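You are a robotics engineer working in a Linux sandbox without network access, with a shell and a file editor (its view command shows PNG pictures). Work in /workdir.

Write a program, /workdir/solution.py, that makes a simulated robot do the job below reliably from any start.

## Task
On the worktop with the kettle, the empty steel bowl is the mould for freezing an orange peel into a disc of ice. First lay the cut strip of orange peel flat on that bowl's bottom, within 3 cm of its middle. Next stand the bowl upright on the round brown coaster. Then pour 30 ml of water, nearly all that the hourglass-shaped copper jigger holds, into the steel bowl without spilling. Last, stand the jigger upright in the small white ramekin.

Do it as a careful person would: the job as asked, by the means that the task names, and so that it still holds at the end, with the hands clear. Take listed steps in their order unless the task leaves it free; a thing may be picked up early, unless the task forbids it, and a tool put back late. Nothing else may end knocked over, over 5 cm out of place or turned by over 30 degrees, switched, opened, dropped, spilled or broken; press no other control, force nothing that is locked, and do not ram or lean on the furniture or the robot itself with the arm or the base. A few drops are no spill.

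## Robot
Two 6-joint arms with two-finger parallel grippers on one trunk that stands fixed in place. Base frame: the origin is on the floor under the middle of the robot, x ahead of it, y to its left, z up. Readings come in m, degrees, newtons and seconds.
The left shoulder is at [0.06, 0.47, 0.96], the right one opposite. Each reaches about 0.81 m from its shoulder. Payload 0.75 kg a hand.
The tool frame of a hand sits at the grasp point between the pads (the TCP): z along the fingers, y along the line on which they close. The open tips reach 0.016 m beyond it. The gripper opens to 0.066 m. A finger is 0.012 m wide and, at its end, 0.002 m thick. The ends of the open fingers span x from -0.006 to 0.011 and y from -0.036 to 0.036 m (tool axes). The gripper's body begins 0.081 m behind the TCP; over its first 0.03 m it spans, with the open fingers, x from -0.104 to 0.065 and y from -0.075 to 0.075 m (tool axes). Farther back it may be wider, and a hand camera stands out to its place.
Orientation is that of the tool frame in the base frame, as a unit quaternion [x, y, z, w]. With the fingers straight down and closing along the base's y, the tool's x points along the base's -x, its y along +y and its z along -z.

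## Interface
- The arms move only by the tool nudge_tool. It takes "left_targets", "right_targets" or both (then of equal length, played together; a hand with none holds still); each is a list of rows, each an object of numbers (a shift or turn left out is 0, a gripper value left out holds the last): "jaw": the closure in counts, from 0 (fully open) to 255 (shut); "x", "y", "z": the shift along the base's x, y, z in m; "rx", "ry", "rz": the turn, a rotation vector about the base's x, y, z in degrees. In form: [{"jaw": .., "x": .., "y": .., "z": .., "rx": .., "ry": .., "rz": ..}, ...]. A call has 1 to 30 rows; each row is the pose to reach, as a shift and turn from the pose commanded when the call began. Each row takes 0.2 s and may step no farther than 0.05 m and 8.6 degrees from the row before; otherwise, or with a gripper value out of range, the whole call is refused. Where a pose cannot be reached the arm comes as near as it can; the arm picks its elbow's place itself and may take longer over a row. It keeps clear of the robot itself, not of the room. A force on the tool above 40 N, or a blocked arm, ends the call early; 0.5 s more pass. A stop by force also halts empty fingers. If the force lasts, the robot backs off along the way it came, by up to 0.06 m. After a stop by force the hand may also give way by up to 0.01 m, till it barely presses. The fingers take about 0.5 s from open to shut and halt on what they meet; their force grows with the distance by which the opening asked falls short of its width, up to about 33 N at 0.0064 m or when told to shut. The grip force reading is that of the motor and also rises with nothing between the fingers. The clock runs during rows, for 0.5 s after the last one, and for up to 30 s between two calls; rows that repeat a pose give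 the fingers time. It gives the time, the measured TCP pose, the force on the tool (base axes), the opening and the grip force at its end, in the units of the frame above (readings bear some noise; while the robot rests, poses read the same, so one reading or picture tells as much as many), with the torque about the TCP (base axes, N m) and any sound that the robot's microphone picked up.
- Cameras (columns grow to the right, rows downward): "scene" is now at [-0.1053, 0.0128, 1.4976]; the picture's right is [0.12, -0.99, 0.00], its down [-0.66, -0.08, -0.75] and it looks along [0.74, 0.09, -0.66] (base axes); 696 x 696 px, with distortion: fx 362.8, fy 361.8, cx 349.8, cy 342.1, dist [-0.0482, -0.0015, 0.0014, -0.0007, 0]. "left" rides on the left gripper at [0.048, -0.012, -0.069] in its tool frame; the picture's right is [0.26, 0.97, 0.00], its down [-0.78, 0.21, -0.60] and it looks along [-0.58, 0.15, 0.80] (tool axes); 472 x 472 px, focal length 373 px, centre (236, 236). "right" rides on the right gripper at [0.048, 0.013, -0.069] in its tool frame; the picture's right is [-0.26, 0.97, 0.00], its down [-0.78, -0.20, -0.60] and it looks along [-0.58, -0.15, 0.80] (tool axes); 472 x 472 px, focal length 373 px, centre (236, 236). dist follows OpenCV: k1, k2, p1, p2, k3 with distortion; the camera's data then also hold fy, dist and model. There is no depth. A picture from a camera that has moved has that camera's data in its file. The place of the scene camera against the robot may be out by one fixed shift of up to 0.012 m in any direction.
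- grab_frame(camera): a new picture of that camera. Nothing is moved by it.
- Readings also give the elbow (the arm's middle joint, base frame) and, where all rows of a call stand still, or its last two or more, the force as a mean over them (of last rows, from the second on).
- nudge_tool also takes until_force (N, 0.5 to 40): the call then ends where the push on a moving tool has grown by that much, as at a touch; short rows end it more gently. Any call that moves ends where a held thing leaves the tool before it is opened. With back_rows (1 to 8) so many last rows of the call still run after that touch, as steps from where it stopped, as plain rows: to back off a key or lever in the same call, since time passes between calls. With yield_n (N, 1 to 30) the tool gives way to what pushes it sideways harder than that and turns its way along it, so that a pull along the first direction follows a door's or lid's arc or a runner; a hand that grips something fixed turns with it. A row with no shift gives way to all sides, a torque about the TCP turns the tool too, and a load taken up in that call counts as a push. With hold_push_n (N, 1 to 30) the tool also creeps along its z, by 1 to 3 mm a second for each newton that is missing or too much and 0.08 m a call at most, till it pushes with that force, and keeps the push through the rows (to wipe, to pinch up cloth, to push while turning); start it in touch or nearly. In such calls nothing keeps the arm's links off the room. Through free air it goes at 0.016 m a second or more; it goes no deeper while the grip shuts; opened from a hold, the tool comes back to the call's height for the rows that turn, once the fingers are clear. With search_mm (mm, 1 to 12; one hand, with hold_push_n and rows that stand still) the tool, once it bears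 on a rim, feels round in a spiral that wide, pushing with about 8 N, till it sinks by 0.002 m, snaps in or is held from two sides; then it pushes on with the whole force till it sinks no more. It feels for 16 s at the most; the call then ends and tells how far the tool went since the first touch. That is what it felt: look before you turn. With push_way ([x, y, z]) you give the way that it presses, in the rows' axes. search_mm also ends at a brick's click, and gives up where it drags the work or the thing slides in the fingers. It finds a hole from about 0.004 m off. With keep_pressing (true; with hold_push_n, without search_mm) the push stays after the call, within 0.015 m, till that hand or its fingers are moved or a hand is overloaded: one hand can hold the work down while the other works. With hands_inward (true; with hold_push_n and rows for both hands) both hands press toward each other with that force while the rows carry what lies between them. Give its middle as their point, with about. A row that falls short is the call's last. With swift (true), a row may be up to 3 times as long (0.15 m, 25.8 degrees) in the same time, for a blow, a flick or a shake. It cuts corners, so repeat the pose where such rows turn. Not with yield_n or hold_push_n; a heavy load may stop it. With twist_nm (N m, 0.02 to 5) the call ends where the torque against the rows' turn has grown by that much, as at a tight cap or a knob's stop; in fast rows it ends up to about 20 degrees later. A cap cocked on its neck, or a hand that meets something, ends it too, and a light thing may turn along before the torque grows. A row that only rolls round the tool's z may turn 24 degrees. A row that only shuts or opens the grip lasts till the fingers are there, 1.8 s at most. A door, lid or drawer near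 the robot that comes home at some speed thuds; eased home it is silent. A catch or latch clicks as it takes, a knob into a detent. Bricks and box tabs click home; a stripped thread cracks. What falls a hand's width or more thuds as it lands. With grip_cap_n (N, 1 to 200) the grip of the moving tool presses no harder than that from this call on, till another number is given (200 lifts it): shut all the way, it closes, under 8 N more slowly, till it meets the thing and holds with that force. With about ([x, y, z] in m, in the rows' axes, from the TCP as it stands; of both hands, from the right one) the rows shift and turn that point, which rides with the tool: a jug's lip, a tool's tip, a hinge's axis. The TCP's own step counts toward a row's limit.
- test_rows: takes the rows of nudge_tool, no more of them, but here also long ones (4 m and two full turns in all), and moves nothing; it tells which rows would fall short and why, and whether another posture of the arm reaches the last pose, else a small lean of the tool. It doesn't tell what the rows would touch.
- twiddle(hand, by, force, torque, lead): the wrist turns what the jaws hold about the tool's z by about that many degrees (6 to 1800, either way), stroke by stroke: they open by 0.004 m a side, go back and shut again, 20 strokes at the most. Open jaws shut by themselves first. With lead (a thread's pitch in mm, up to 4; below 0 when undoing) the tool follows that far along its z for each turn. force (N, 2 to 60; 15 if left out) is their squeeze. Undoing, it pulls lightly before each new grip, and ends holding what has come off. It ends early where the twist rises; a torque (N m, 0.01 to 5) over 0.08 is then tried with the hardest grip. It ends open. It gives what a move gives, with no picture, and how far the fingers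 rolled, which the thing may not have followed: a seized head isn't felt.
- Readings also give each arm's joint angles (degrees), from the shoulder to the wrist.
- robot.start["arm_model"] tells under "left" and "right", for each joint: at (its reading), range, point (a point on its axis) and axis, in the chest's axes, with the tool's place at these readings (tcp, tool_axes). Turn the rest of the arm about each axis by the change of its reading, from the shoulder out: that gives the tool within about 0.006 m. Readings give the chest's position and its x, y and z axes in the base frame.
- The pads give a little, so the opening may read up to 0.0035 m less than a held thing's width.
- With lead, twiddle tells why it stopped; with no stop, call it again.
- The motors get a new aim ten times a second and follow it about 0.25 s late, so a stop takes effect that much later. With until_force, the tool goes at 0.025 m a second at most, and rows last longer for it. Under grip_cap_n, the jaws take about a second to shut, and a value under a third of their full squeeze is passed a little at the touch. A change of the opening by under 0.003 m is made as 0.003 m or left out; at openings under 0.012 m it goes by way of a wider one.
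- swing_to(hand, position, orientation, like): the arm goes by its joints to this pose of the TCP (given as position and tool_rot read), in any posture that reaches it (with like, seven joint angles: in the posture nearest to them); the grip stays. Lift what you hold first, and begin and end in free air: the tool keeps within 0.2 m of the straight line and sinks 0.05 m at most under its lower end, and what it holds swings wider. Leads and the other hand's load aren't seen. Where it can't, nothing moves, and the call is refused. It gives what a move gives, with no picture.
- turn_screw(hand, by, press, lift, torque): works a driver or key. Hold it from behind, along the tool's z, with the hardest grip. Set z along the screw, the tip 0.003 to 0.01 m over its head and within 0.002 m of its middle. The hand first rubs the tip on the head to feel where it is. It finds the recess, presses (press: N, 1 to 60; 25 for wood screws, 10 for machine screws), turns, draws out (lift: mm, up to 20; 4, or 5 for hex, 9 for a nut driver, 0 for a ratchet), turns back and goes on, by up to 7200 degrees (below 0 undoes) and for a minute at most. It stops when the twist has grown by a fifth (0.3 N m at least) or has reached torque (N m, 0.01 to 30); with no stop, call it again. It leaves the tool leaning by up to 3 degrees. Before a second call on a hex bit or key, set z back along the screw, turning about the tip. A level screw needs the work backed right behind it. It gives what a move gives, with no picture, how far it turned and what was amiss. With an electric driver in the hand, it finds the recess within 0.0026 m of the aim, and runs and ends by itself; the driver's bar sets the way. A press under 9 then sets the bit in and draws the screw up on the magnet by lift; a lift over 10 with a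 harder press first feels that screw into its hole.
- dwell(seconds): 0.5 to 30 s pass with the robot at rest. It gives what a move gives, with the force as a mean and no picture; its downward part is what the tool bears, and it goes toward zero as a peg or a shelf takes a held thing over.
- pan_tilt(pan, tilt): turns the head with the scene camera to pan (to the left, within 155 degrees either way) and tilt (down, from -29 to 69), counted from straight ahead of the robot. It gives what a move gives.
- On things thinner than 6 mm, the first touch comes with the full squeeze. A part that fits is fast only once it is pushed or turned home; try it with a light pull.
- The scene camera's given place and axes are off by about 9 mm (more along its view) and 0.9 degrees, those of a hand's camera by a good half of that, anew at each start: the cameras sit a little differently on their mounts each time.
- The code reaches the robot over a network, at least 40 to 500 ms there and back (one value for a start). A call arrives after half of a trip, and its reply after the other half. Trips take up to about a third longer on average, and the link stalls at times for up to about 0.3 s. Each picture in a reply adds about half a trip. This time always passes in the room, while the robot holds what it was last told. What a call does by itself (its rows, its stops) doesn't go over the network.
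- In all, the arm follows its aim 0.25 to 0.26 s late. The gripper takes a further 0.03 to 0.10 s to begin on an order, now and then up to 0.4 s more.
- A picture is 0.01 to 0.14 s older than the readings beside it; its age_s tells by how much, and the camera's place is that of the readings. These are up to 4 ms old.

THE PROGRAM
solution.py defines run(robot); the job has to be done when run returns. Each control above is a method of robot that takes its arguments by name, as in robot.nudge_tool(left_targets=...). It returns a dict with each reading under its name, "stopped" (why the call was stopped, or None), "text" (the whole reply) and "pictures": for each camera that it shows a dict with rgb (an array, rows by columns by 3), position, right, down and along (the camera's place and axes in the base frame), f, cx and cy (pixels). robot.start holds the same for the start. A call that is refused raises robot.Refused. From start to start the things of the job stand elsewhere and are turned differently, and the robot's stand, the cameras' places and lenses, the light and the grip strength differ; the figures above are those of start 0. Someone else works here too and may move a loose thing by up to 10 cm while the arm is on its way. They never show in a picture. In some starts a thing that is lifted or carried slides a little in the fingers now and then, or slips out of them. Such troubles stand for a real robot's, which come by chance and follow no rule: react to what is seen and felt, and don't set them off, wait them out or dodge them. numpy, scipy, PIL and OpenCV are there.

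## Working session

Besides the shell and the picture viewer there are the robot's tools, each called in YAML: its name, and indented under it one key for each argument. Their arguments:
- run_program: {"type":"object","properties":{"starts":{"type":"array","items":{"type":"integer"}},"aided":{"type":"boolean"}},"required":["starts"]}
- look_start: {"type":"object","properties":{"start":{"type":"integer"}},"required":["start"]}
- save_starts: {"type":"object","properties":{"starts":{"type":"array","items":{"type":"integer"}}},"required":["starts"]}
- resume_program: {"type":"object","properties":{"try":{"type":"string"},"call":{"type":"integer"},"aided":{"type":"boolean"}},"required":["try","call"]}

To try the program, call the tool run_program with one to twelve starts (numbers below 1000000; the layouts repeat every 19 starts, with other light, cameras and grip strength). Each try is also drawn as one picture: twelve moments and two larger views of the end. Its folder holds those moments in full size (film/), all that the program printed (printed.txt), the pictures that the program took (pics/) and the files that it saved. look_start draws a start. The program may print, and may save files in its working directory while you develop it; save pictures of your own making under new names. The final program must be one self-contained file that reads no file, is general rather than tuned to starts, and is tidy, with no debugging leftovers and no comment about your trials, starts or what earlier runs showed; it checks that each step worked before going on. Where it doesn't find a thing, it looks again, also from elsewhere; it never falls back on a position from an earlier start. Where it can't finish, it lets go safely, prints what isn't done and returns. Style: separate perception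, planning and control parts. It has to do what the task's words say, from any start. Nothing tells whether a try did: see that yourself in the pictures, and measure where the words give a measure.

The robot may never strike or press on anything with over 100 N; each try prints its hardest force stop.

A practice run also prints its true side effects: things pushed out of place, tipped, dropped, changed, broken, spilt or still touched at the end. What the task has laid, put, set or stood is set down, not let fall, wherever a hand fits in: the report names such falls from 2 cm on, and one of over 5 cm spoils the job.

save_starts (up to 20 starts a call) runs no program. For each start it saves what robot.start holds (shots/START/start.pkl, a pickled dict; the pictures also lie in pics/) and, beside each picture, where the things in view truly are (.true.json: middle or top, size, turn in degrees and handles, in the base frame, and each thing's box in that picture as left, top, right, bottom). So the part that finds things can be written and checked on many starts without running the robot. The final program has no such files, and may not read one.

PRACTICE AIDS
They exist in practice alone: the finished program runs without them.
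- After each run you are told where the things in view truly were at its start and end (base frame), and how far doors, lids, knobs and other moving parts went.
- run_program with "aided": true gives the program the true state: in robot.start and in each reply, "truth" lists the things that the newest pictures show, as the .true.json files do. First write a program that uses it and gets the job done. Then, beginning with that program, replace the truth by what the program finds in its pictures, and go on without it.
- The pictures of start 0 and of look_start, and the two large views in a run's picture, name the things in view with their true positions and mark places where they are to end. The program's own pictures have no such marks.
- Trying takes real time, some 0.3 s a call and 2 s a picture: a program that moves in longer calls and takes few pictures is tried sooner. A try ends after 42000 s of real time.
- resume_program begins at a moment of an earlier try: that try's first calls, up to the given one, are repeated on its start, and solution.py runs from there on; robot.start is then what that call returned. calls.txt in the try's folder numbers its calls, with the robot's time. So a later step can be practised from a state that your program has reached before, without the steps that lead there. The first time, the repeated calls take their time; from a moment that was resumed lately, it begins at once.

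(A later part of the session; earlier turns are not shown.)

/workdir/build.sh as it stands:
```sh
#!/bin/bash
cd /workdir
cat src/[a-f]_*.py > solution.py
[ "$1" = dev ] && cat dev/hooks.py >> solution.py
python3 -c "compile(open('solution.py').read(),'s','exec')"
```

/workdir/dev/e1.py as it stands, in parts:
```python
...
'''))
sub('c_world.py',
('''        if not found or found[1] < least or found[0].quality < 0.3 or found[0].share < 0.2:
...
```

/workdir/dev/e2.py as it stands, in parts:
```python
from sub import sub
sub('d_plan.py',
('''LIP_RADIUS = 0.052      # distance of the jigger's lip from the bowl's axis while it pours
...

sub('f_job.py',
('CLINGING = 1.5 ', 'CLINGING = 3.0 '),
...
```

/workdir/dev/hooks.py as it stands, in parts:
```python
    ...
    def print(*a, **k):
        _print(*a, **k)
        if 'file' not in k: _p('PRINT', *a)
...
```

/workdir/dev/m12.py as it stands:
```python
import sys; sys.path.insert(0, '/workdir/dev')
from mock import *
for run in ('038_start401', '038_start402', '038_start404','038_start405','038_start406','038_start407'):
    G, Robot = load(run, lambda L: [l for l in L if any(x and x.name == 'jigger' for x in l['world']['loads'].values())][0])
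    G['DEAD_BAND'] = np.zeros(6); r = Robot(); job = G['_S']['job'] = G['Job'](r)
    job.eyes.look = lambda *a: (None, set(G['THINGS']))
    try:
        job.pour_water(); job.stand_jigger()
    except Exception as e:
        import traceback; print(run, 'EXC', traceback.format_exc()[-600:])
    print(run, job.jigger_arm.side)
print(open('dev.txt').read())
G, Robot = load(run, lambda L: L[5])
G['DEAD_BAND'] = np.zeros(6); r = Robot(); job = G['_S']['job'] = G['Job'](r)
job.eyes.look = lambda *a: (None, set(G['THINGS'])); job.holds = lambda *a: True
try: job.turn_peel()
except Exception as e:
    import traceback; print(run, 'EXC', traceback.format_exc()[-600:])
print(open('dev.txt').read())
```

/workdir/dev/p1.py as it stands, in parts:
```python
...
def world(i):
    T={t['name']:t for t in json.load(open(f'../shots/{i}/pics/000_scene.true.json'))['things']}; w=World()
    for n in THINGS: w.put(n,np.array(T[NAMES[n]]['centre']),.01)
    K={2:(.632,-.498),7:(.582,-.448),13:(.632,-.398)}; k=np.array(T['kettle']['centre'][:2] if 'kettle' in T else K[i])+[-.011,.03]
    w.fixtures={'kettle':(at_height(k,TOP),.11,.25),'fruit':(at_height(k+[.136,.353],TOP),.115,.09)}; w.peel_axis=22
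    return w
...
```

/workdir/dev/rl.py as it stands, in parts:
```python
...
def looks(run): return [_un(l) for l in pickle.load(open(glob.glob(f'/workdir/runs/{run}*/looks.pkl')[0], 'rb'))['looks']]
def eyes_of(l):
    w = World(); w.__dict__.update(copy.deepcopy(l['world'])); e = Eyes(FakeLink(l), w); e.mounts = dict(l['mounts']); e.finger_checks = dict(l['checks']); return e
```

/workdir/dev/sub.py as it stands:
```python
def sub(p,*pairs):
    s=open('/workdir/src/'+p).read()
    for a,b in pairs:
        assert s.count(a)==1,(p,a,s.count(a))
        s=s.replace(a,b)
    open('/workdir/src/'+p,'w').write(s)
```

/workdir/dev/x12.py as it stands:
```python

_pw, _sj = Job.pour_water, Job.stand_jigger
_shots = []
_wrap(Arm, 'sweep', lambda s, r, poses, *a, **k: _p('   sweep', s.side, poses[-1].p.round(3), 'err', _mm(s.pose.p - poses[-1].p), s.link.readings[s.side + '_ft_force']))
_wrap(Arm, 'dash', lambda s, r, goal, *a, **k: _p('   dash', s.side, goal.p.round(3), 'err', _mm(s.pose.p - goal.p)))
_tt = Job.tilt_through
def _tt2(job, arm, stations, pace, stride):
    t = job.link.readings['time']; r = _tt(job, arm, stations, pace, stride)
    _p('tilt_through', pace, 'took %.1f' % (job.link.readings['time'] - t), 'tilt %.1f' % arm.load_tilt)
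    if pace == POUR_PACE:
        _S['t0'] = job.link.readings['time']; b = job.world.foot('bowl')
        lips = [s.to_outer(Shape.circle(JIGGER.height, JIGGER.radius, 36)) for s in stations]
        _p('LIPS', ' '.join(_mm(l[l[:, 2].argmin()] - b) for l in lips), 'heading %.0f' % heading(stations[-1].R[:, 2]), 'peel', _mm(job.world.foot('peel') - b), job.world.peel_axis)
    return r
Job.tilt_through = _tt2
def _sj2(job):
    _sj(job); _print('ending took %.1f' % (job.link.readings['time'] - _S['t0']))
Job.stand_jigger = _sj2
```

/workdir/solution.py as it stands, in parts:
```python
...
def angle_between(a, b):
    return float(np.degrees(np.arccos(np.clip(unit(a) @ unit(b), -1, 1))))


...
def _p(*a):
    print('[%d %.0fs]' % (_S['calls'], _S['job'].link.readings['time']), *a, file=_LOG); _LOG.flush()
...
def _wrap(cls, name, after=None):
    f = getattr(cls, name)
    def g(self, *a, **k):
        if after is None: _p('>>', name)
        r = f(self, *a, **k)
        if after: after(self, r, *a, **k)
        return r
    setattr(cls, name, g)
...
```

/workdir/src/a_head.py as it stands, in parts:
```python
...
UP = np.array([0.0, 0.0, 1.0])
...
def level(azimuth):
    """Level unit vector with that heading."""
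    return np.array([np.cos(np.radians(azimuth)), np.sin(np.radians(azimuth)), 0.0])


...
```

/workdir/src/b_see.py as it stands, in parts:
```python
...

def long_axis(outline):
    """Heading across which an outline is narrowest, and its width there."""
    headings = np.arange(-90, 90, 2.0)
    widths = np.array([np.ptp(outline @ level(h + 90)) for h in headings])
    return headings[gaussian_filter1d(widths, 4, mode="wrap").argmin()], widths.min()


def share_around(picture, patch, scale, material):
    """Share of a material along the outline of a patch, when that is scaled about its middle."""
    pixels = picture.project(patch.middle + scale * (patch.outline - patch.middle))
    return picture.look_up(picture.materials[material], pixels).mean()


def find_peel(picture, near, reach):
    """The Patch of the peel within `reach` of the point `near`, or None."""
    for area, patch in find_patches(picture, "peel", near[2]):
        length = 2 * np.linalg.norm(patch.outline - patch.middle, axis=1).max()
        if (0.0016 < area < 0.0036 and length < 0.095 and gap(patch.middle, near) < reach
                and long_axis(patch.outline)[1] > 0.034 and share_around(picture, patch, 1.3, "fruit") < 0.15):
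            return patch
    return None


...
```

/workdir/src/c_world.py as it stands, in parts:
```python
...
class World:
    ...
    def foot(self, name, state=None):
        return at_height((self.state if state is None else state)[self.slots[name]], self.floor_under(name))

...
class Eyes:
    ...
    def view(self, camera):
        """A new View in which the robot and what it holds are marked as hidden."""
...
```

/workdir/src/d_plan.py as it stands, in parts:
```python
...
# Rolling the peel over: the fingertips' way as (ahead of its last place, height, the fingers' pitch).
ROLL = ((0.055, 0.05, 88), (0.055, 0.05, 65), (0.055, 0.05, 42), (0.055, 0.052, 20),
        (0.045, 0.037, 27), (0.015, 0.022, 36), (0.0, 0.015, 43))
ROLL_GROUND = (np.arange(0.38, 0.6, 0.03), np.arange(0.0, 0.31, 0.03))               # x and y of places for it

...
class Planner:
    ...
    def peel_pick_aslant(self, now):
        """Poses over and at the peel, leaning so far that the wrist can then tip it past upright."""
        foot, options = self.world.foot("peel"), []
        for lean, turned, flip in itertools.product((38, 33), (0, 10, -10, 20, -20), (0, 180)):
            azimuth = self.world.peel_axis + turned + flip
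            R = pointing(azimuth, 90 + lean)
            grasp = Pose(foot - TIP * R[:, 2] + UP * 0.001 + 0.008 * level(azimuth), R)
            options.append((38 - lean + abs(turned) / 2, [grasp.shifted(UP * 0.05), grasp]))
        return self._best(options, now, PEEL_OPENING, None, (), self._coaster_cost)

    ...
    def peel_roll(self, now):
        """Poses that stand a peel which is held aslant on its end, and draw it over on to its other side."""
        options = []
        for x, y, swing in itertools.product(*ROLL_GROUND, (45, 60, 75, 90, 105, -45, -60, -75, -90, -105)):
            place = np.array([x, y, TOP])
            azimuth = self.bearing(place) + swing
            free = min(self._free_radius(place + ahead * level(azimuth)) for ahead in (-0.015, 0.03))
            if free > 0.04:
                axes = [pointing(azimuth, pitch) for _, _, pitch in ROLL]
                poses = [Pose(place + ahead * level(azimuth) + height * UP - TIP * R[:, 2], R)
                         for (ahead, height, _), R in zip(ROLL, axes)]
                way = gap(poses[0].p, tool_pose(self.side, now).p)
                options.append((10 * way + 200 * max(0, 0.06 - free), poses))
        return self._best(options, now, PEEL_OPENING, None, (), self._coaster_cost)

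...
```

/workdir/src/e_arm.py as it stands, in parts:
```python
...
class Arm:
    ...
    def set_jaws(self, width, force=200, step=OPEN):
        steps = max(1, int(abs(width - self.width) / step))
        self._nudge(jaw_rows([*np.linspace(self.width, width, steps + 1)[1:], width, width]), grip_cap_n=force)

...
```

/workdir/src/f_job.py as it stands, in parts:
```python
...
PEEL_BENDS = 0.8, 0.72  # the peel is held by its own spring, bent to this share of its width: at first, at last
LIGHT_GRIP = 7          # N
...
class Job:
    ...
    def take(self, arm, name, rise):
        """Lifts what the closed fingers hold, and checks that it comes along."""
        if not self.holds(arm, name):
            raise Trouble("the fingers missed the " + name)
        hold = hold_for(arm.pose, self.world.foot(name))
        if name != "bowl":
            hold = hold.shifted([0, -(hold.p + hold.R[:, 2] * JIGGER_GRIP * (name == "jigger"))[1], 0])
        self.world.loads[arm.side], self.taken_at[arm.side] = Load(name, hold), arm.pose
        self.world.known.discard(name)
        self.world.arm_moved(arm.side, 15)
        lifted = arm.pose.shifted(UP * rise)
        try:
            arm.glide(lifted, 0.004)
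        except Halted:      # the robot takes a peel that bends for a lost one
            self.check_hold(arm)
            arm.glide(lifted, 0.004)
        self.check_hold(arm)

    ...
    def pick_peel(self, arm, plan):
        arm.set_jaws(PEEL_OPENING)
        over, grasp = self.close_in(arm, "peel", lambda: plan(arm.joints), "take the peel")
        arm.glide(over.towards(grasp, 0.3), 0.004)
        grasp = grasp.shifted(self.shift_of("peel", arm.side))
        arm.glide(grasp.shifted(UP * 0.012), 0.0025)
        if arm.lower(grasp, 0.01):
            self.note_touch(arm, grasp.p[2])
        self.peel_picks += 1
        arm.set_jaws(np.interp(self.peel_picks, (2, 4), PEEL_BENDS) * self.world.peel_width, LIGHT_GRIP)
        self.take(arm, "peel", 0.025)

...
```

View /workdir/pics/v.png

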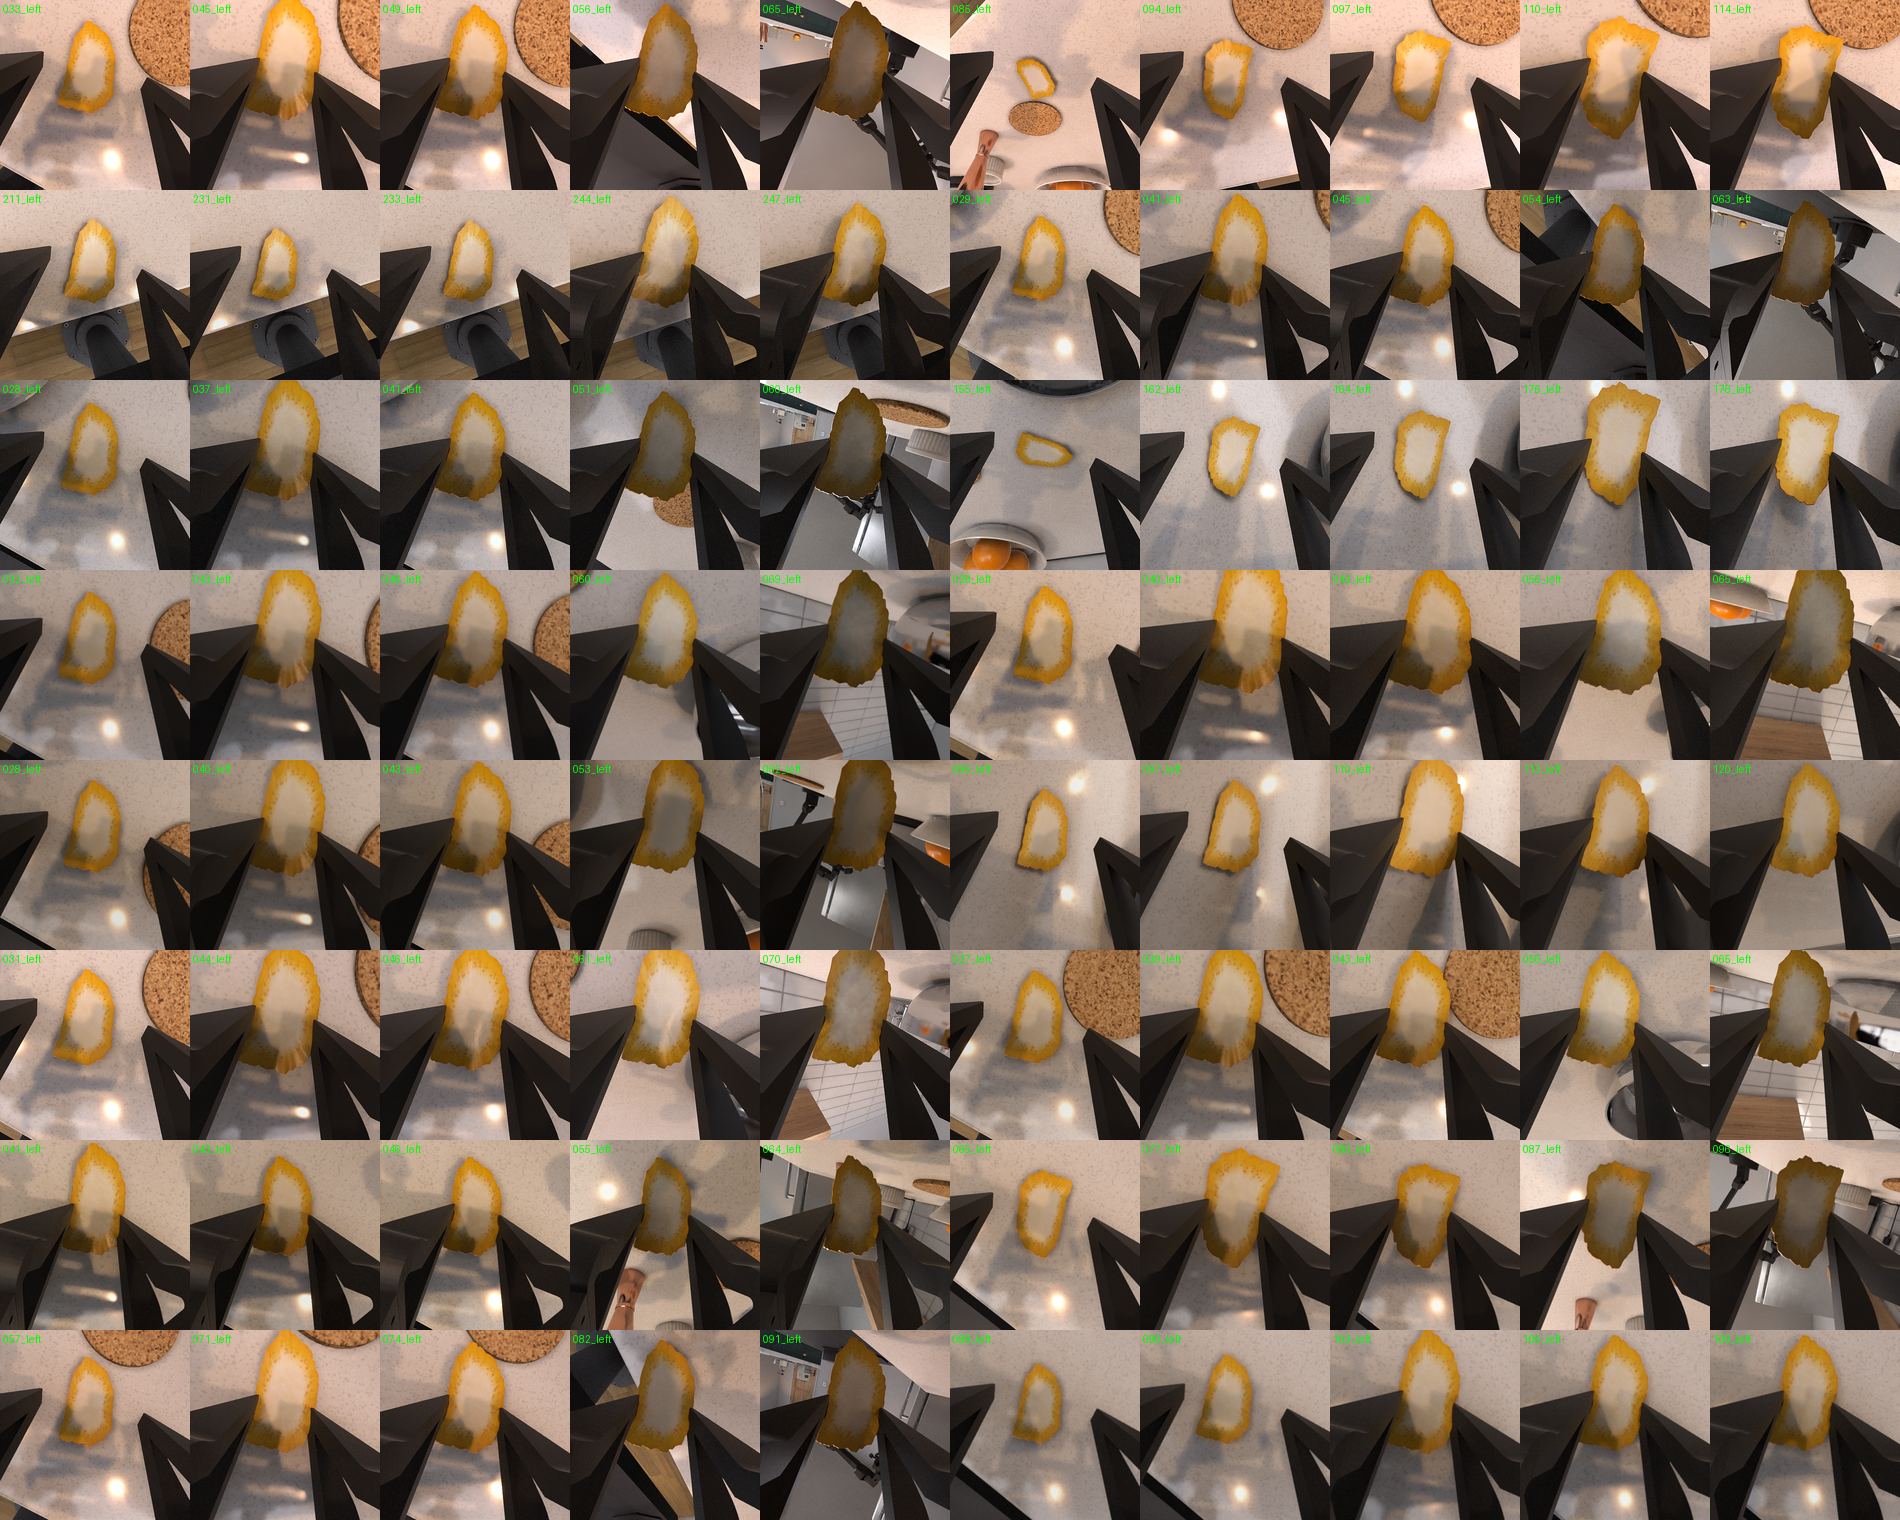

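```bash
cd /workdir; grep -h -B2 -A1 '!!!' runs/046_start{570,576,587}/dev.txt | cut -c1-250 | sed -E 's/left_tool_rot.*left_width/W/' | head -24; cd dev; python3 - <<'E'
from sub import sub
sub('b_see.py',
 ('''    """Heading across which an outline is narrowest, and its width there."""
    headings = np.arange(-90, 90, 2.0)
    widths = np.array([np.ptp(outline @ level(h + 90)) for h in headings])
    return headings[gaussian_filter1d(widths, 4, mode="wrap").argmin()], widths.min()
''', '''    """Heading across which a patch is narrowest, towards its more pointed end, and its width there."""
    headings = np.arange(-90, 90, 2.0)
    widths = np.array([np.ptp(patch.outline @ level(h + 90)) for h in headings])
    axis = headings[gaussian_filter1d(widths, 4, mode="wrap").argmin()]
    along = (patch.outline - patch.middle) @ level(axis)
    return axis + 180 * (along.max() < -along.min()), widths.min()
'''), ('def long_axis(outline)', 'def long_axis(patch)'), ('long_axis(patch.outline)', 'long_axis(patch)'))
sub('c_world.py', ('long_axis(patch.outline)', 'long_axis(patch)'))
sub('d_plan.py',
 ('''ROLL = ((0.055, 0.05, 88), (0.055, 0.05, 65), (0.055, 0.05, 42), (0.055, 0.052, 20),
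        (0.045, 0.037, 27), (0.015, 0.022, 36), (0.0, 0.015, 43))
''', '''ROLL = ((0.075, 0.05, 88), (0.075, 0.05, 65), (0.075, 0.052, 42), (0.075, 0.05, 19),
        (0.045, 0.038, 24), (0.015, 0.026, 32), (0.0, 0.016, 40))
'''),
 ('''leaning so far that the wrist can then tip it past upright."""''', '''leaning so that the wrist can then stand it on its broad end and beyond."""'''),
 ('itertools.product((38, 33), (0, 10, -10, 20, -20), (0, 180))', 'itertools.product((38, 33, 26, 18, 8), (0, 10, -10, 20, -20), (0, 180))'),
 ('0.008 * level(azimuth)', '0.01 * level(azimuth)'),
 ('38 - lean + abs(turned) / 2,', '38 - lean + abs(turned) / 2 + flip / 40,'),
 ('for ahead in (-0.015, 0.03))', 'for ahead in (-0.005, 0.05))'),
 ('''            if free > 0.04:
''', '''            if free > 0.035:
'''),
 ('10 * way + 200 * max(0, 0.06 - free)', '10 * way + 2000 * max(0, 0.085 - free) ** 2'),
 ('np.arange(0.38, 0.6, 0.03)', 'np.arange(0.39, 0.6, 0.03)'))
sub('f_job.py',
 ('''        arm.set_jaws(np.interp(self.peel_picks, (2, 4), PEEL_BENDS) * self.world.peel_width, LIGHT_GRIP)
''', '''        with suppress(Halted):      # the robot takes a peel that bends for a lost one
            arm.set_jaws(np.interp(self.peel_picks, (2, 4), PEEL_BENDS) * self.world.peel_width, LIGHT_GRIP)
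'''),
 ('''        except Halted:      # the robot takes a peel that bends for a lost one
''', '''        except Halted:
'''))
E
python3 t20.py | cut -c1-200
cat > t21.py <<'E'
from rl import *
for run in [f.split('/')[2] for f in sorted(glob.glob('../runs/046*/looks.pkl'))]:
    out=run[-3:]
    for l in looks(run):
        t=l['truth'].get('orange peel'); e=eyes_of(l)
        if 'peel' not in e.world.known or 'peel' not in l['wanted'] or l['camera']!='left': continue
        v=e.view(l['camera']); p=find_peel(v.picture,e.world.foot('peel')+UP*0.005,0.125)
        if not p: out+=' [%d none]'%l['call']; continue
        a,w=long_axis(p); al=(p.outline-p.middle)@level(a)
        out+=' %s%.0f/%.0f/%.1f/%.1f'%('' if p.whole else '~',a,w*1000,1000*(al.max()+al.min()),share_around(v.picture,p,0.35,'peel'))
    print(out)
E
python3 t21.py; grep -c ">> find" ../runs/046*/dev.txt
```

```text
[27 40s]    glide left [0.409 0.07  0.936] err (-0 2 -0) 0.6
[33 47s]    lower True err (-1 -0 2)
[34 51s] !!! time: 50.7 | left_position: [0.408, 0.0632, 0.9266] | W: 0.0331 | le
[34 51s] PRINT Trouble: the left arm was stopped: stopped in row 2 (left hand): the held thing left the tool; the commanded pose is now the measured one
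--
[189 264s]    glide left [0.363 0.066 0.936] err (-2 0 0) 0.5
[196 271s]    lower True err (-1 -1 0)
[197 275s] !!! time: 275.0 | left_position: [0.3586, 0.0662, 0.9257] | W: 0.0
[197 275s] PRINT Trouble: the left arm was stopped: stopped in row 2 (left hand): the held thing left the tool; the commanded pose is now the measured one
--
[28 38s]    glide left [0.311 0.066 0.936] err (-1 1 -1) 0.3
[35 45s]    lower True err (-1 -0 -0)
[36 48s] !!! time: 48.1 | left_position: [0.3144, 0.0619, 0.9285] | W: 0.0332 
[36 48s] PRINT Trouble: the left arm was stopped: stopped in row 2 (left hand): the held thing left the tool; the commanded pose is now the measured one
--
[55 70s]    glide left [0.307 0.072 0.936] err (0 1 -2) 0.3
[61 76s]    lower True err (-1 -0 1)
[62 79s] !!! time: 78.7 | left_position: [0.3064, 0.0665, 0.9287] | W: 0.0332 |
[62 79s] PRINT Trouble: the left arm was stopped: stopped in row 2 (left hand): the held thing left the tool; the commanded pose is now the measured one
--
[86 104s]    lower True err (-0 -0 0)
[87 108s]    jaws (np.float64(0.030997041009702814), 7) 0.0321 4.9
[89 110s] !!! time: 109.8 | left_position: [0.3036, 0.0682, 0.9462] | W: 0.0308 | left_gripper_force: 0.6 | left_joi
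[92 112s]    glide left [0.3   0.072 0.949] err (-0 2 -1) 0.4
0 axis 23 pick 6.9 az -157 q [-62.  33.  71.  39.  76.  85.] | roll 2.0 [39.  9.] az -124 [-56.  36.  52.  -2.  91.  68.] [-34.  35.  83. -73.  81. 117.] room 24 legs 3 top 0.052 t 0.0 0.1
1 axis 23 pick 6.6 az -157 q [-61.  13. 103.  42.  66.  77.] | roll 1.7 [39. 18.] az -131 [-50.  18.  82.  -2.  80.  82.] [-25.  30.  92. -65.  93. 125.] room 30 legs 3 top 0.052 t 0.0 0.1
2 axis 23 pick 6.6 az -157 q [-69.  39.  61.  38.  84.  82.] | roll 1.1 [39.  9.] az -139 [-57.  32.  60.  -2.  88.  82.] [-35.  41.  71. -67.  95. 116.] room 24 legs 3 top 0.052 t 0.0 0.1
3 axis 23 pick 1.9 az 23 q [-35.  30.  76. -32.  95. -55.] | roll 2.0 [39. 18.] az 19 [-34.  24.  72.   2.  83. -53.] [ -58.   20.  109.   83.   68. -126.] room 40 legs 3 top 0.082 t 0.0 0.1
4 axis 23 pick 1.9 az 23 q [-35.  30.  76. -32.  95. -55.] | roll 2.0 [39. 18.] az 19 [-34.  24.  72.   2.  83. -53.] [ -58.   20.  109.   83.   68. -126.] room 40 legs 3 top 0.082 t 0.0 0.1
5 axis 23 pick 1.9 az 23 q [-35.  30.  76. -32.  95. -55.] | roll 1.9 [39. 15.] az 16 [-37.  29.  65.   2.  85. -53.] [ -60.   23.  104.   83.   68. -124.] room 37 legs 3 top 0.082 t 0.0 0.2
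6 axis 23 pick 6.8 az -157 q [-59.  25.  85.  41.  70.  84.] | roll 3.8 [39.  9.] az 41 [-41.  32.  60.   2.  88. -82.] [ -63.   41.   71.   67.   95. -116.] room 24 legs 3 top 0.082 t 0.0 0.1
7 axis 23 pick 6.4 az -157 q [-73.  26.  84.  39.  78.  74.] | roll 4.1 [54. 24.] az -116 [-33.  40.  46.  -2.  94.  83.] [-12.  47.  60. -68.  97. 111.] room 17 legs 4 top 0.082 t 0.0 0.1
8 axis 23 pick 1.9 az 23 q [-35.  30.  76. -32.  95. -55.] | roll 1.9 [39. 15.] az 16 [-37.  29.  65.   2.  85. -53.] [ -60.   23.  104.   83.   68. -124.] room 37 legs 3 top 0.082 t 0.0 0.1
9 axis 23 pick 6.5 az -157 q [-68.   9. 109.  41.  69.  71.] | roll 2.7 [39. 24.] az -80 [-41.  19.  80.  -1.  79.  39.] [-19.  11. 125. -97.  57. 133.] room 33 legs 3 top 0.082 t 0.0 0.1
10 axis 23 pick 4.4 az 23 q [-25.  45.  50. -29. 110. -52.] | roll 1.9 [42. 21.] az 24 [-29.  25.  70.   2.  83. -53.] [ -52.   21.  108.   83.   68. -125.] room 40 legs 3 top 0.052 t 0.0 0.1
11 axis 23 pick 4.6 az 23 q [-32.  40.  59. -31. 103. -56.] | roll 1.6 [39. 12.] az 28 [-39.  30.  62.   2.  87. -68.] [ -62.   31.   90.   73.   81. -120.] room 34 legs 3 top 0.052 t 0.0 0.1
12 axis 23 pick 2.0 az 23 q [-32.  40.  59. -31. 103. -56.] | roll 3.5 [39. 18.] az 19 [-34.  24.  72.   2.  83. -53.] [ -58.   20.  109.   83.   68. -126.] room 40 legs 3 top 0.082 t 0.0 0.1
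13 axis 23 pick 6.6 az -157 q [-65.  20.  92.  41.  71.  78.] | roll 4.2 [39. 15.] az 1 [-39.  32.  59.   1.  87. -40.] [ -58.   19.  112.   95.   54. -127.] room 31 legs 3 top 0.082 t 0.0 0.1
14 axis 23 pick 6.6 az -157 q [-67.  29.  78.  39.  77.  79.] | roll 7.7 [39.  9.] az 11 [-43.  41.  44.   2.  94. -54.] [ -63.   30.   93.   81.   67. -118.] room 16 legs 3 top 0.082 t 0.0 0.1
15 axis 23 pick 6.8 az -157 q [-59.  25.  85.  41.  70.  84.] | roll 1.9 [39. 12.] az -137 [-55.  26.  69.  -2.  85.  82.] [-32.  37.  79. -66.  94. 120.] room 28 legs 3 top 0.082 t 0.0 0.1
16 axis 23 pick 6.4 az -157 q [-71.  17.  97.  40.  73.  72.] | roll 5.1 [57. 30.] az -108 [-26.  41.  43.  -2.  96.  83.] [ -5.  49.  57. -68.  97. 110.] room 15 legs 4 top 0.082 t 0.0 0.1
17 axis 23 pick 1.9 az 23 q [-40.  37.  64. -33.  97. -62.] | roll 2.0 [39. 12.] az 28 [-39.  30.  62.   2.  87. -68.] [ -62.   31.   90.   73.   81. -120.] room 34 legs 3 top 0.082 t 0.0 0.1
18 axis 23 pick 2.4 az 23 q [-32.  40.  59. -31. 103. -56.] | roll 3.0 [39. 15.] az 31 [-36.  25.  70.   2.  84. -67.] [ -60.   28.   95.   73.   81. -122.] room 38 legs 3 top 0.052 t 0.0 0.1
570 26/49/8.1/0.0 24/45/7.6/0.0 22/42/5.1/0.0 26/41/5.4/0.0 20/43/6.1/0.0 20/43/6.1/0.0 246/42/2.2/1.0 244/41/4.3/1.0 244/41/4.1/1.0 28/46/7.5/0.0 28/43/4.2/0.0 28/44/6.3/0.0 242/42/2.7/1.0 240/41/4.4/1.0 240/41/4.2/1.0 56/46/6.6/0.0
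572 26/47/7.0/0.0 24/46/7.5/0.0 22/44/5.2/0.0 22/44/6.2/0.0 162/43/2.8/0.0 164/42/5.6/0.0 162/44/1.7/0.0 22/43/4.8/1.0 22/42/4.2/1.0 22/42/4.0/1.0 218/44/2.9/0.0 220/44/5.3/0.0 220/44/5.4/0.0 60/43/5.6/1.0
573 24/47/7.8/0.0 24/46/7.8/0.0 22/43/6.4/0.0 32/41/1.4/0.0 -76/42/3.3/1.0 -76/42/4.2/0.8 -76/42/4.3/0.8 82/47/6.4/0.0 80/43/5.0/0.0 80/43/5.1/0.0 240/42/2.7/1.0 238/41/4.4/1.0 238/41/4.4/1.0 60/47/7.0/0.0
576 26/48/7.9/0.0 24/46/7.6/0.0 22/44/5.7/0.0 22/44/6.0/0.0 226/43/2.2/1.0 224/42/4.1/0.9 224/42/3.9/0.8 224/42/2.5/1.0 222/42/4.6/1.0 222/42/4.6/0.8 -26/44/7.4/0.0 -26/43/4.9/0.0 152/42/0.4/0.0 -28/43/5.8/0.0 -28/43/2.2/0.0 120/43/3.9/0.0
577 20/50/8.2/0.0 22/45/7.9/0.0 22/43/5.9/0.0 22/44/6.3/0.0 234/45/3.7/0.0 238/43/6.4/0.0 238/43/6.4/0.0 [130 none] 52/46/7.0/0.0 50/42/4.6/0.0 50/43/4.4/0.0 86/43/5.5/1.0 90/41/4.4/1.0 90/41/4.2/1.0 248/44/3.1/0.0
579 [12 none] 24/46/7.7/0.0 24/44/6.0/0.0 24/44/6.3/0.0 210/43/6.2/0.0 210/44/5.2/0.0 210/44/5.3/0.0 90/42/5.6/1.0 90/41/4.7/0.8 90/42/4.7/0.8 236/44/3.2/0.0 236/44/5.1/0.0 236/44/5.2/0.0 98/43/5.9/1.0 100/41/4.7/1.0 100/42/4.5/1.0 240/44/3.2/0.0
582 24/47/7.4/0.0 24/46/7.5/0.0 22/43/5.9/0.0 22/44/6.1/0.0 -34/41/2.9/1.0 -34/41/4.0/1.0 -34/42/4.0/1.0 -6/44/7.6/0.0 -4/42/5.4/0.0 -4/44/6.7/0.0 110/44/4.3/0.0 108/44/6.0/0.0 108/44/6.2/0.0 22/43/4.8/1.0 24/42/4.0/1.0 24/42/4.1/1.0 26/46/7.8/0.0
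583 18/50/8.2/0.0 24/46/8.0/0.0 22/45/6.5/0.0 24/44/6.4/0.0 28/43/4.5/1.0 30/42/4.2/0.9 30/42/4.0/0.9 -20/44/7.5/0.0 -18/44/5.6/0.0 158/42/2.3/0.0 8/42/4.4/1.0 8/41/2.5/1.0 8/41/1.9/1.0 -42/43/6.7/0.0
584 24/47/8.3/0.0 24/45/7.3/0.0 24/43/4.1/0.0 24/44/6.0/0.0 96/45/5.5/0.0
586 22/49/7.6/0.0 24/45/7.4/0.0 22/41/6.4/0.0 24/43/6.2/0.0 [70 none] 264/44/4.1/0.0 266/44/6.6/0.0 266/44/6.8/0.0 46/43/5.1/1.0 48/41/4.5/1.0 48/41/4.4/1.0 252/44/3.5/0.0 254/44/6.7/0.0 254/44/6.6/0.0 64/43/5.6/1.0
587 22/48/7.4/0.0 24/45/7.0/0.0 24/43/4.6/0.0 22/43/5.5/0.0 -4/42/5.8/0.0 6/38/1.2/0.0 2/42/4.0/0.0 30/43/5.8/0.0 32/43/6.1/0.0 36/41/2.8/0.0 250/40/2.7/1.0 248/40/4.2/1.0 248/40/4.2/1.0 -2/44/8.0/0.0 194/39/3.0/0.0 -2/43/6.1/0.0 4/41/4.5/0.0 4/41/4.7/0.0 -60/43/5.5/0.0 -60/43/6.2/0.0 -62/43/4.9/0.0 28/42/5.0/1.0 30/41/4.4/1.0 30/41/4.1/1.0 200/43/2.5/0.0
588 26/48/8.0/0.0 24/46/8.0/0.0 24/44/6.1/0.0 24/44/6.2/0.0 -60/44/5.9/0.0
../runs/046_start570/dev.txt:0
../runs/046_start572/dev.txt:0
../runs/046_start573/dev.txt:0
../runs/046_start576/dev.txt:0
../runs/046_start577/dev.txt:1
../runs/046_start579/dev.txt:0
../runs/046_start582/dev.txt:0
../runs/046_start583/dev.txt:0
../runs/046_start584/dev.txt:0
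../runs/046_start586/dev.txt:1
../runs/046_start587/dev.txt:0
../runs/046_start588/dev.txt:0
```

```bash
cd /workdir; cat >> dev/x12.py <<'E'
_wrap(Job, 'roll_peel'); _wrap(Job, 'turn_peel')
_wrap(Planner, 'peel_pick_aslant', lambda s, r, *a: r and _p('   aslant cost %.1f pointed end %s lean %.0f' % (r.cost, 'up' if r.poses[1].R[:, 2] @ level(s.world.peel_axis) < 0 else 'down', angle_between(r.poses[1].R[:, 2], -UP))))
E
./build.sh dev; cat dev/x12.py >> solution.py; python3 dev/m12.py | grep -E "EXC|ending|Error|aslant"
```

```text
ending took 9.4
ending took 9.4
ending took 9.4
ending took 9.0
ending took 8.8
ending took 9.6
038_start407 EXC Traceback (most recent call last):
[6 35s]    aslant cost 2.3 pointed end up lean 38
[8 40s]    aslant cost 0.1 pointed end up lean 38
```

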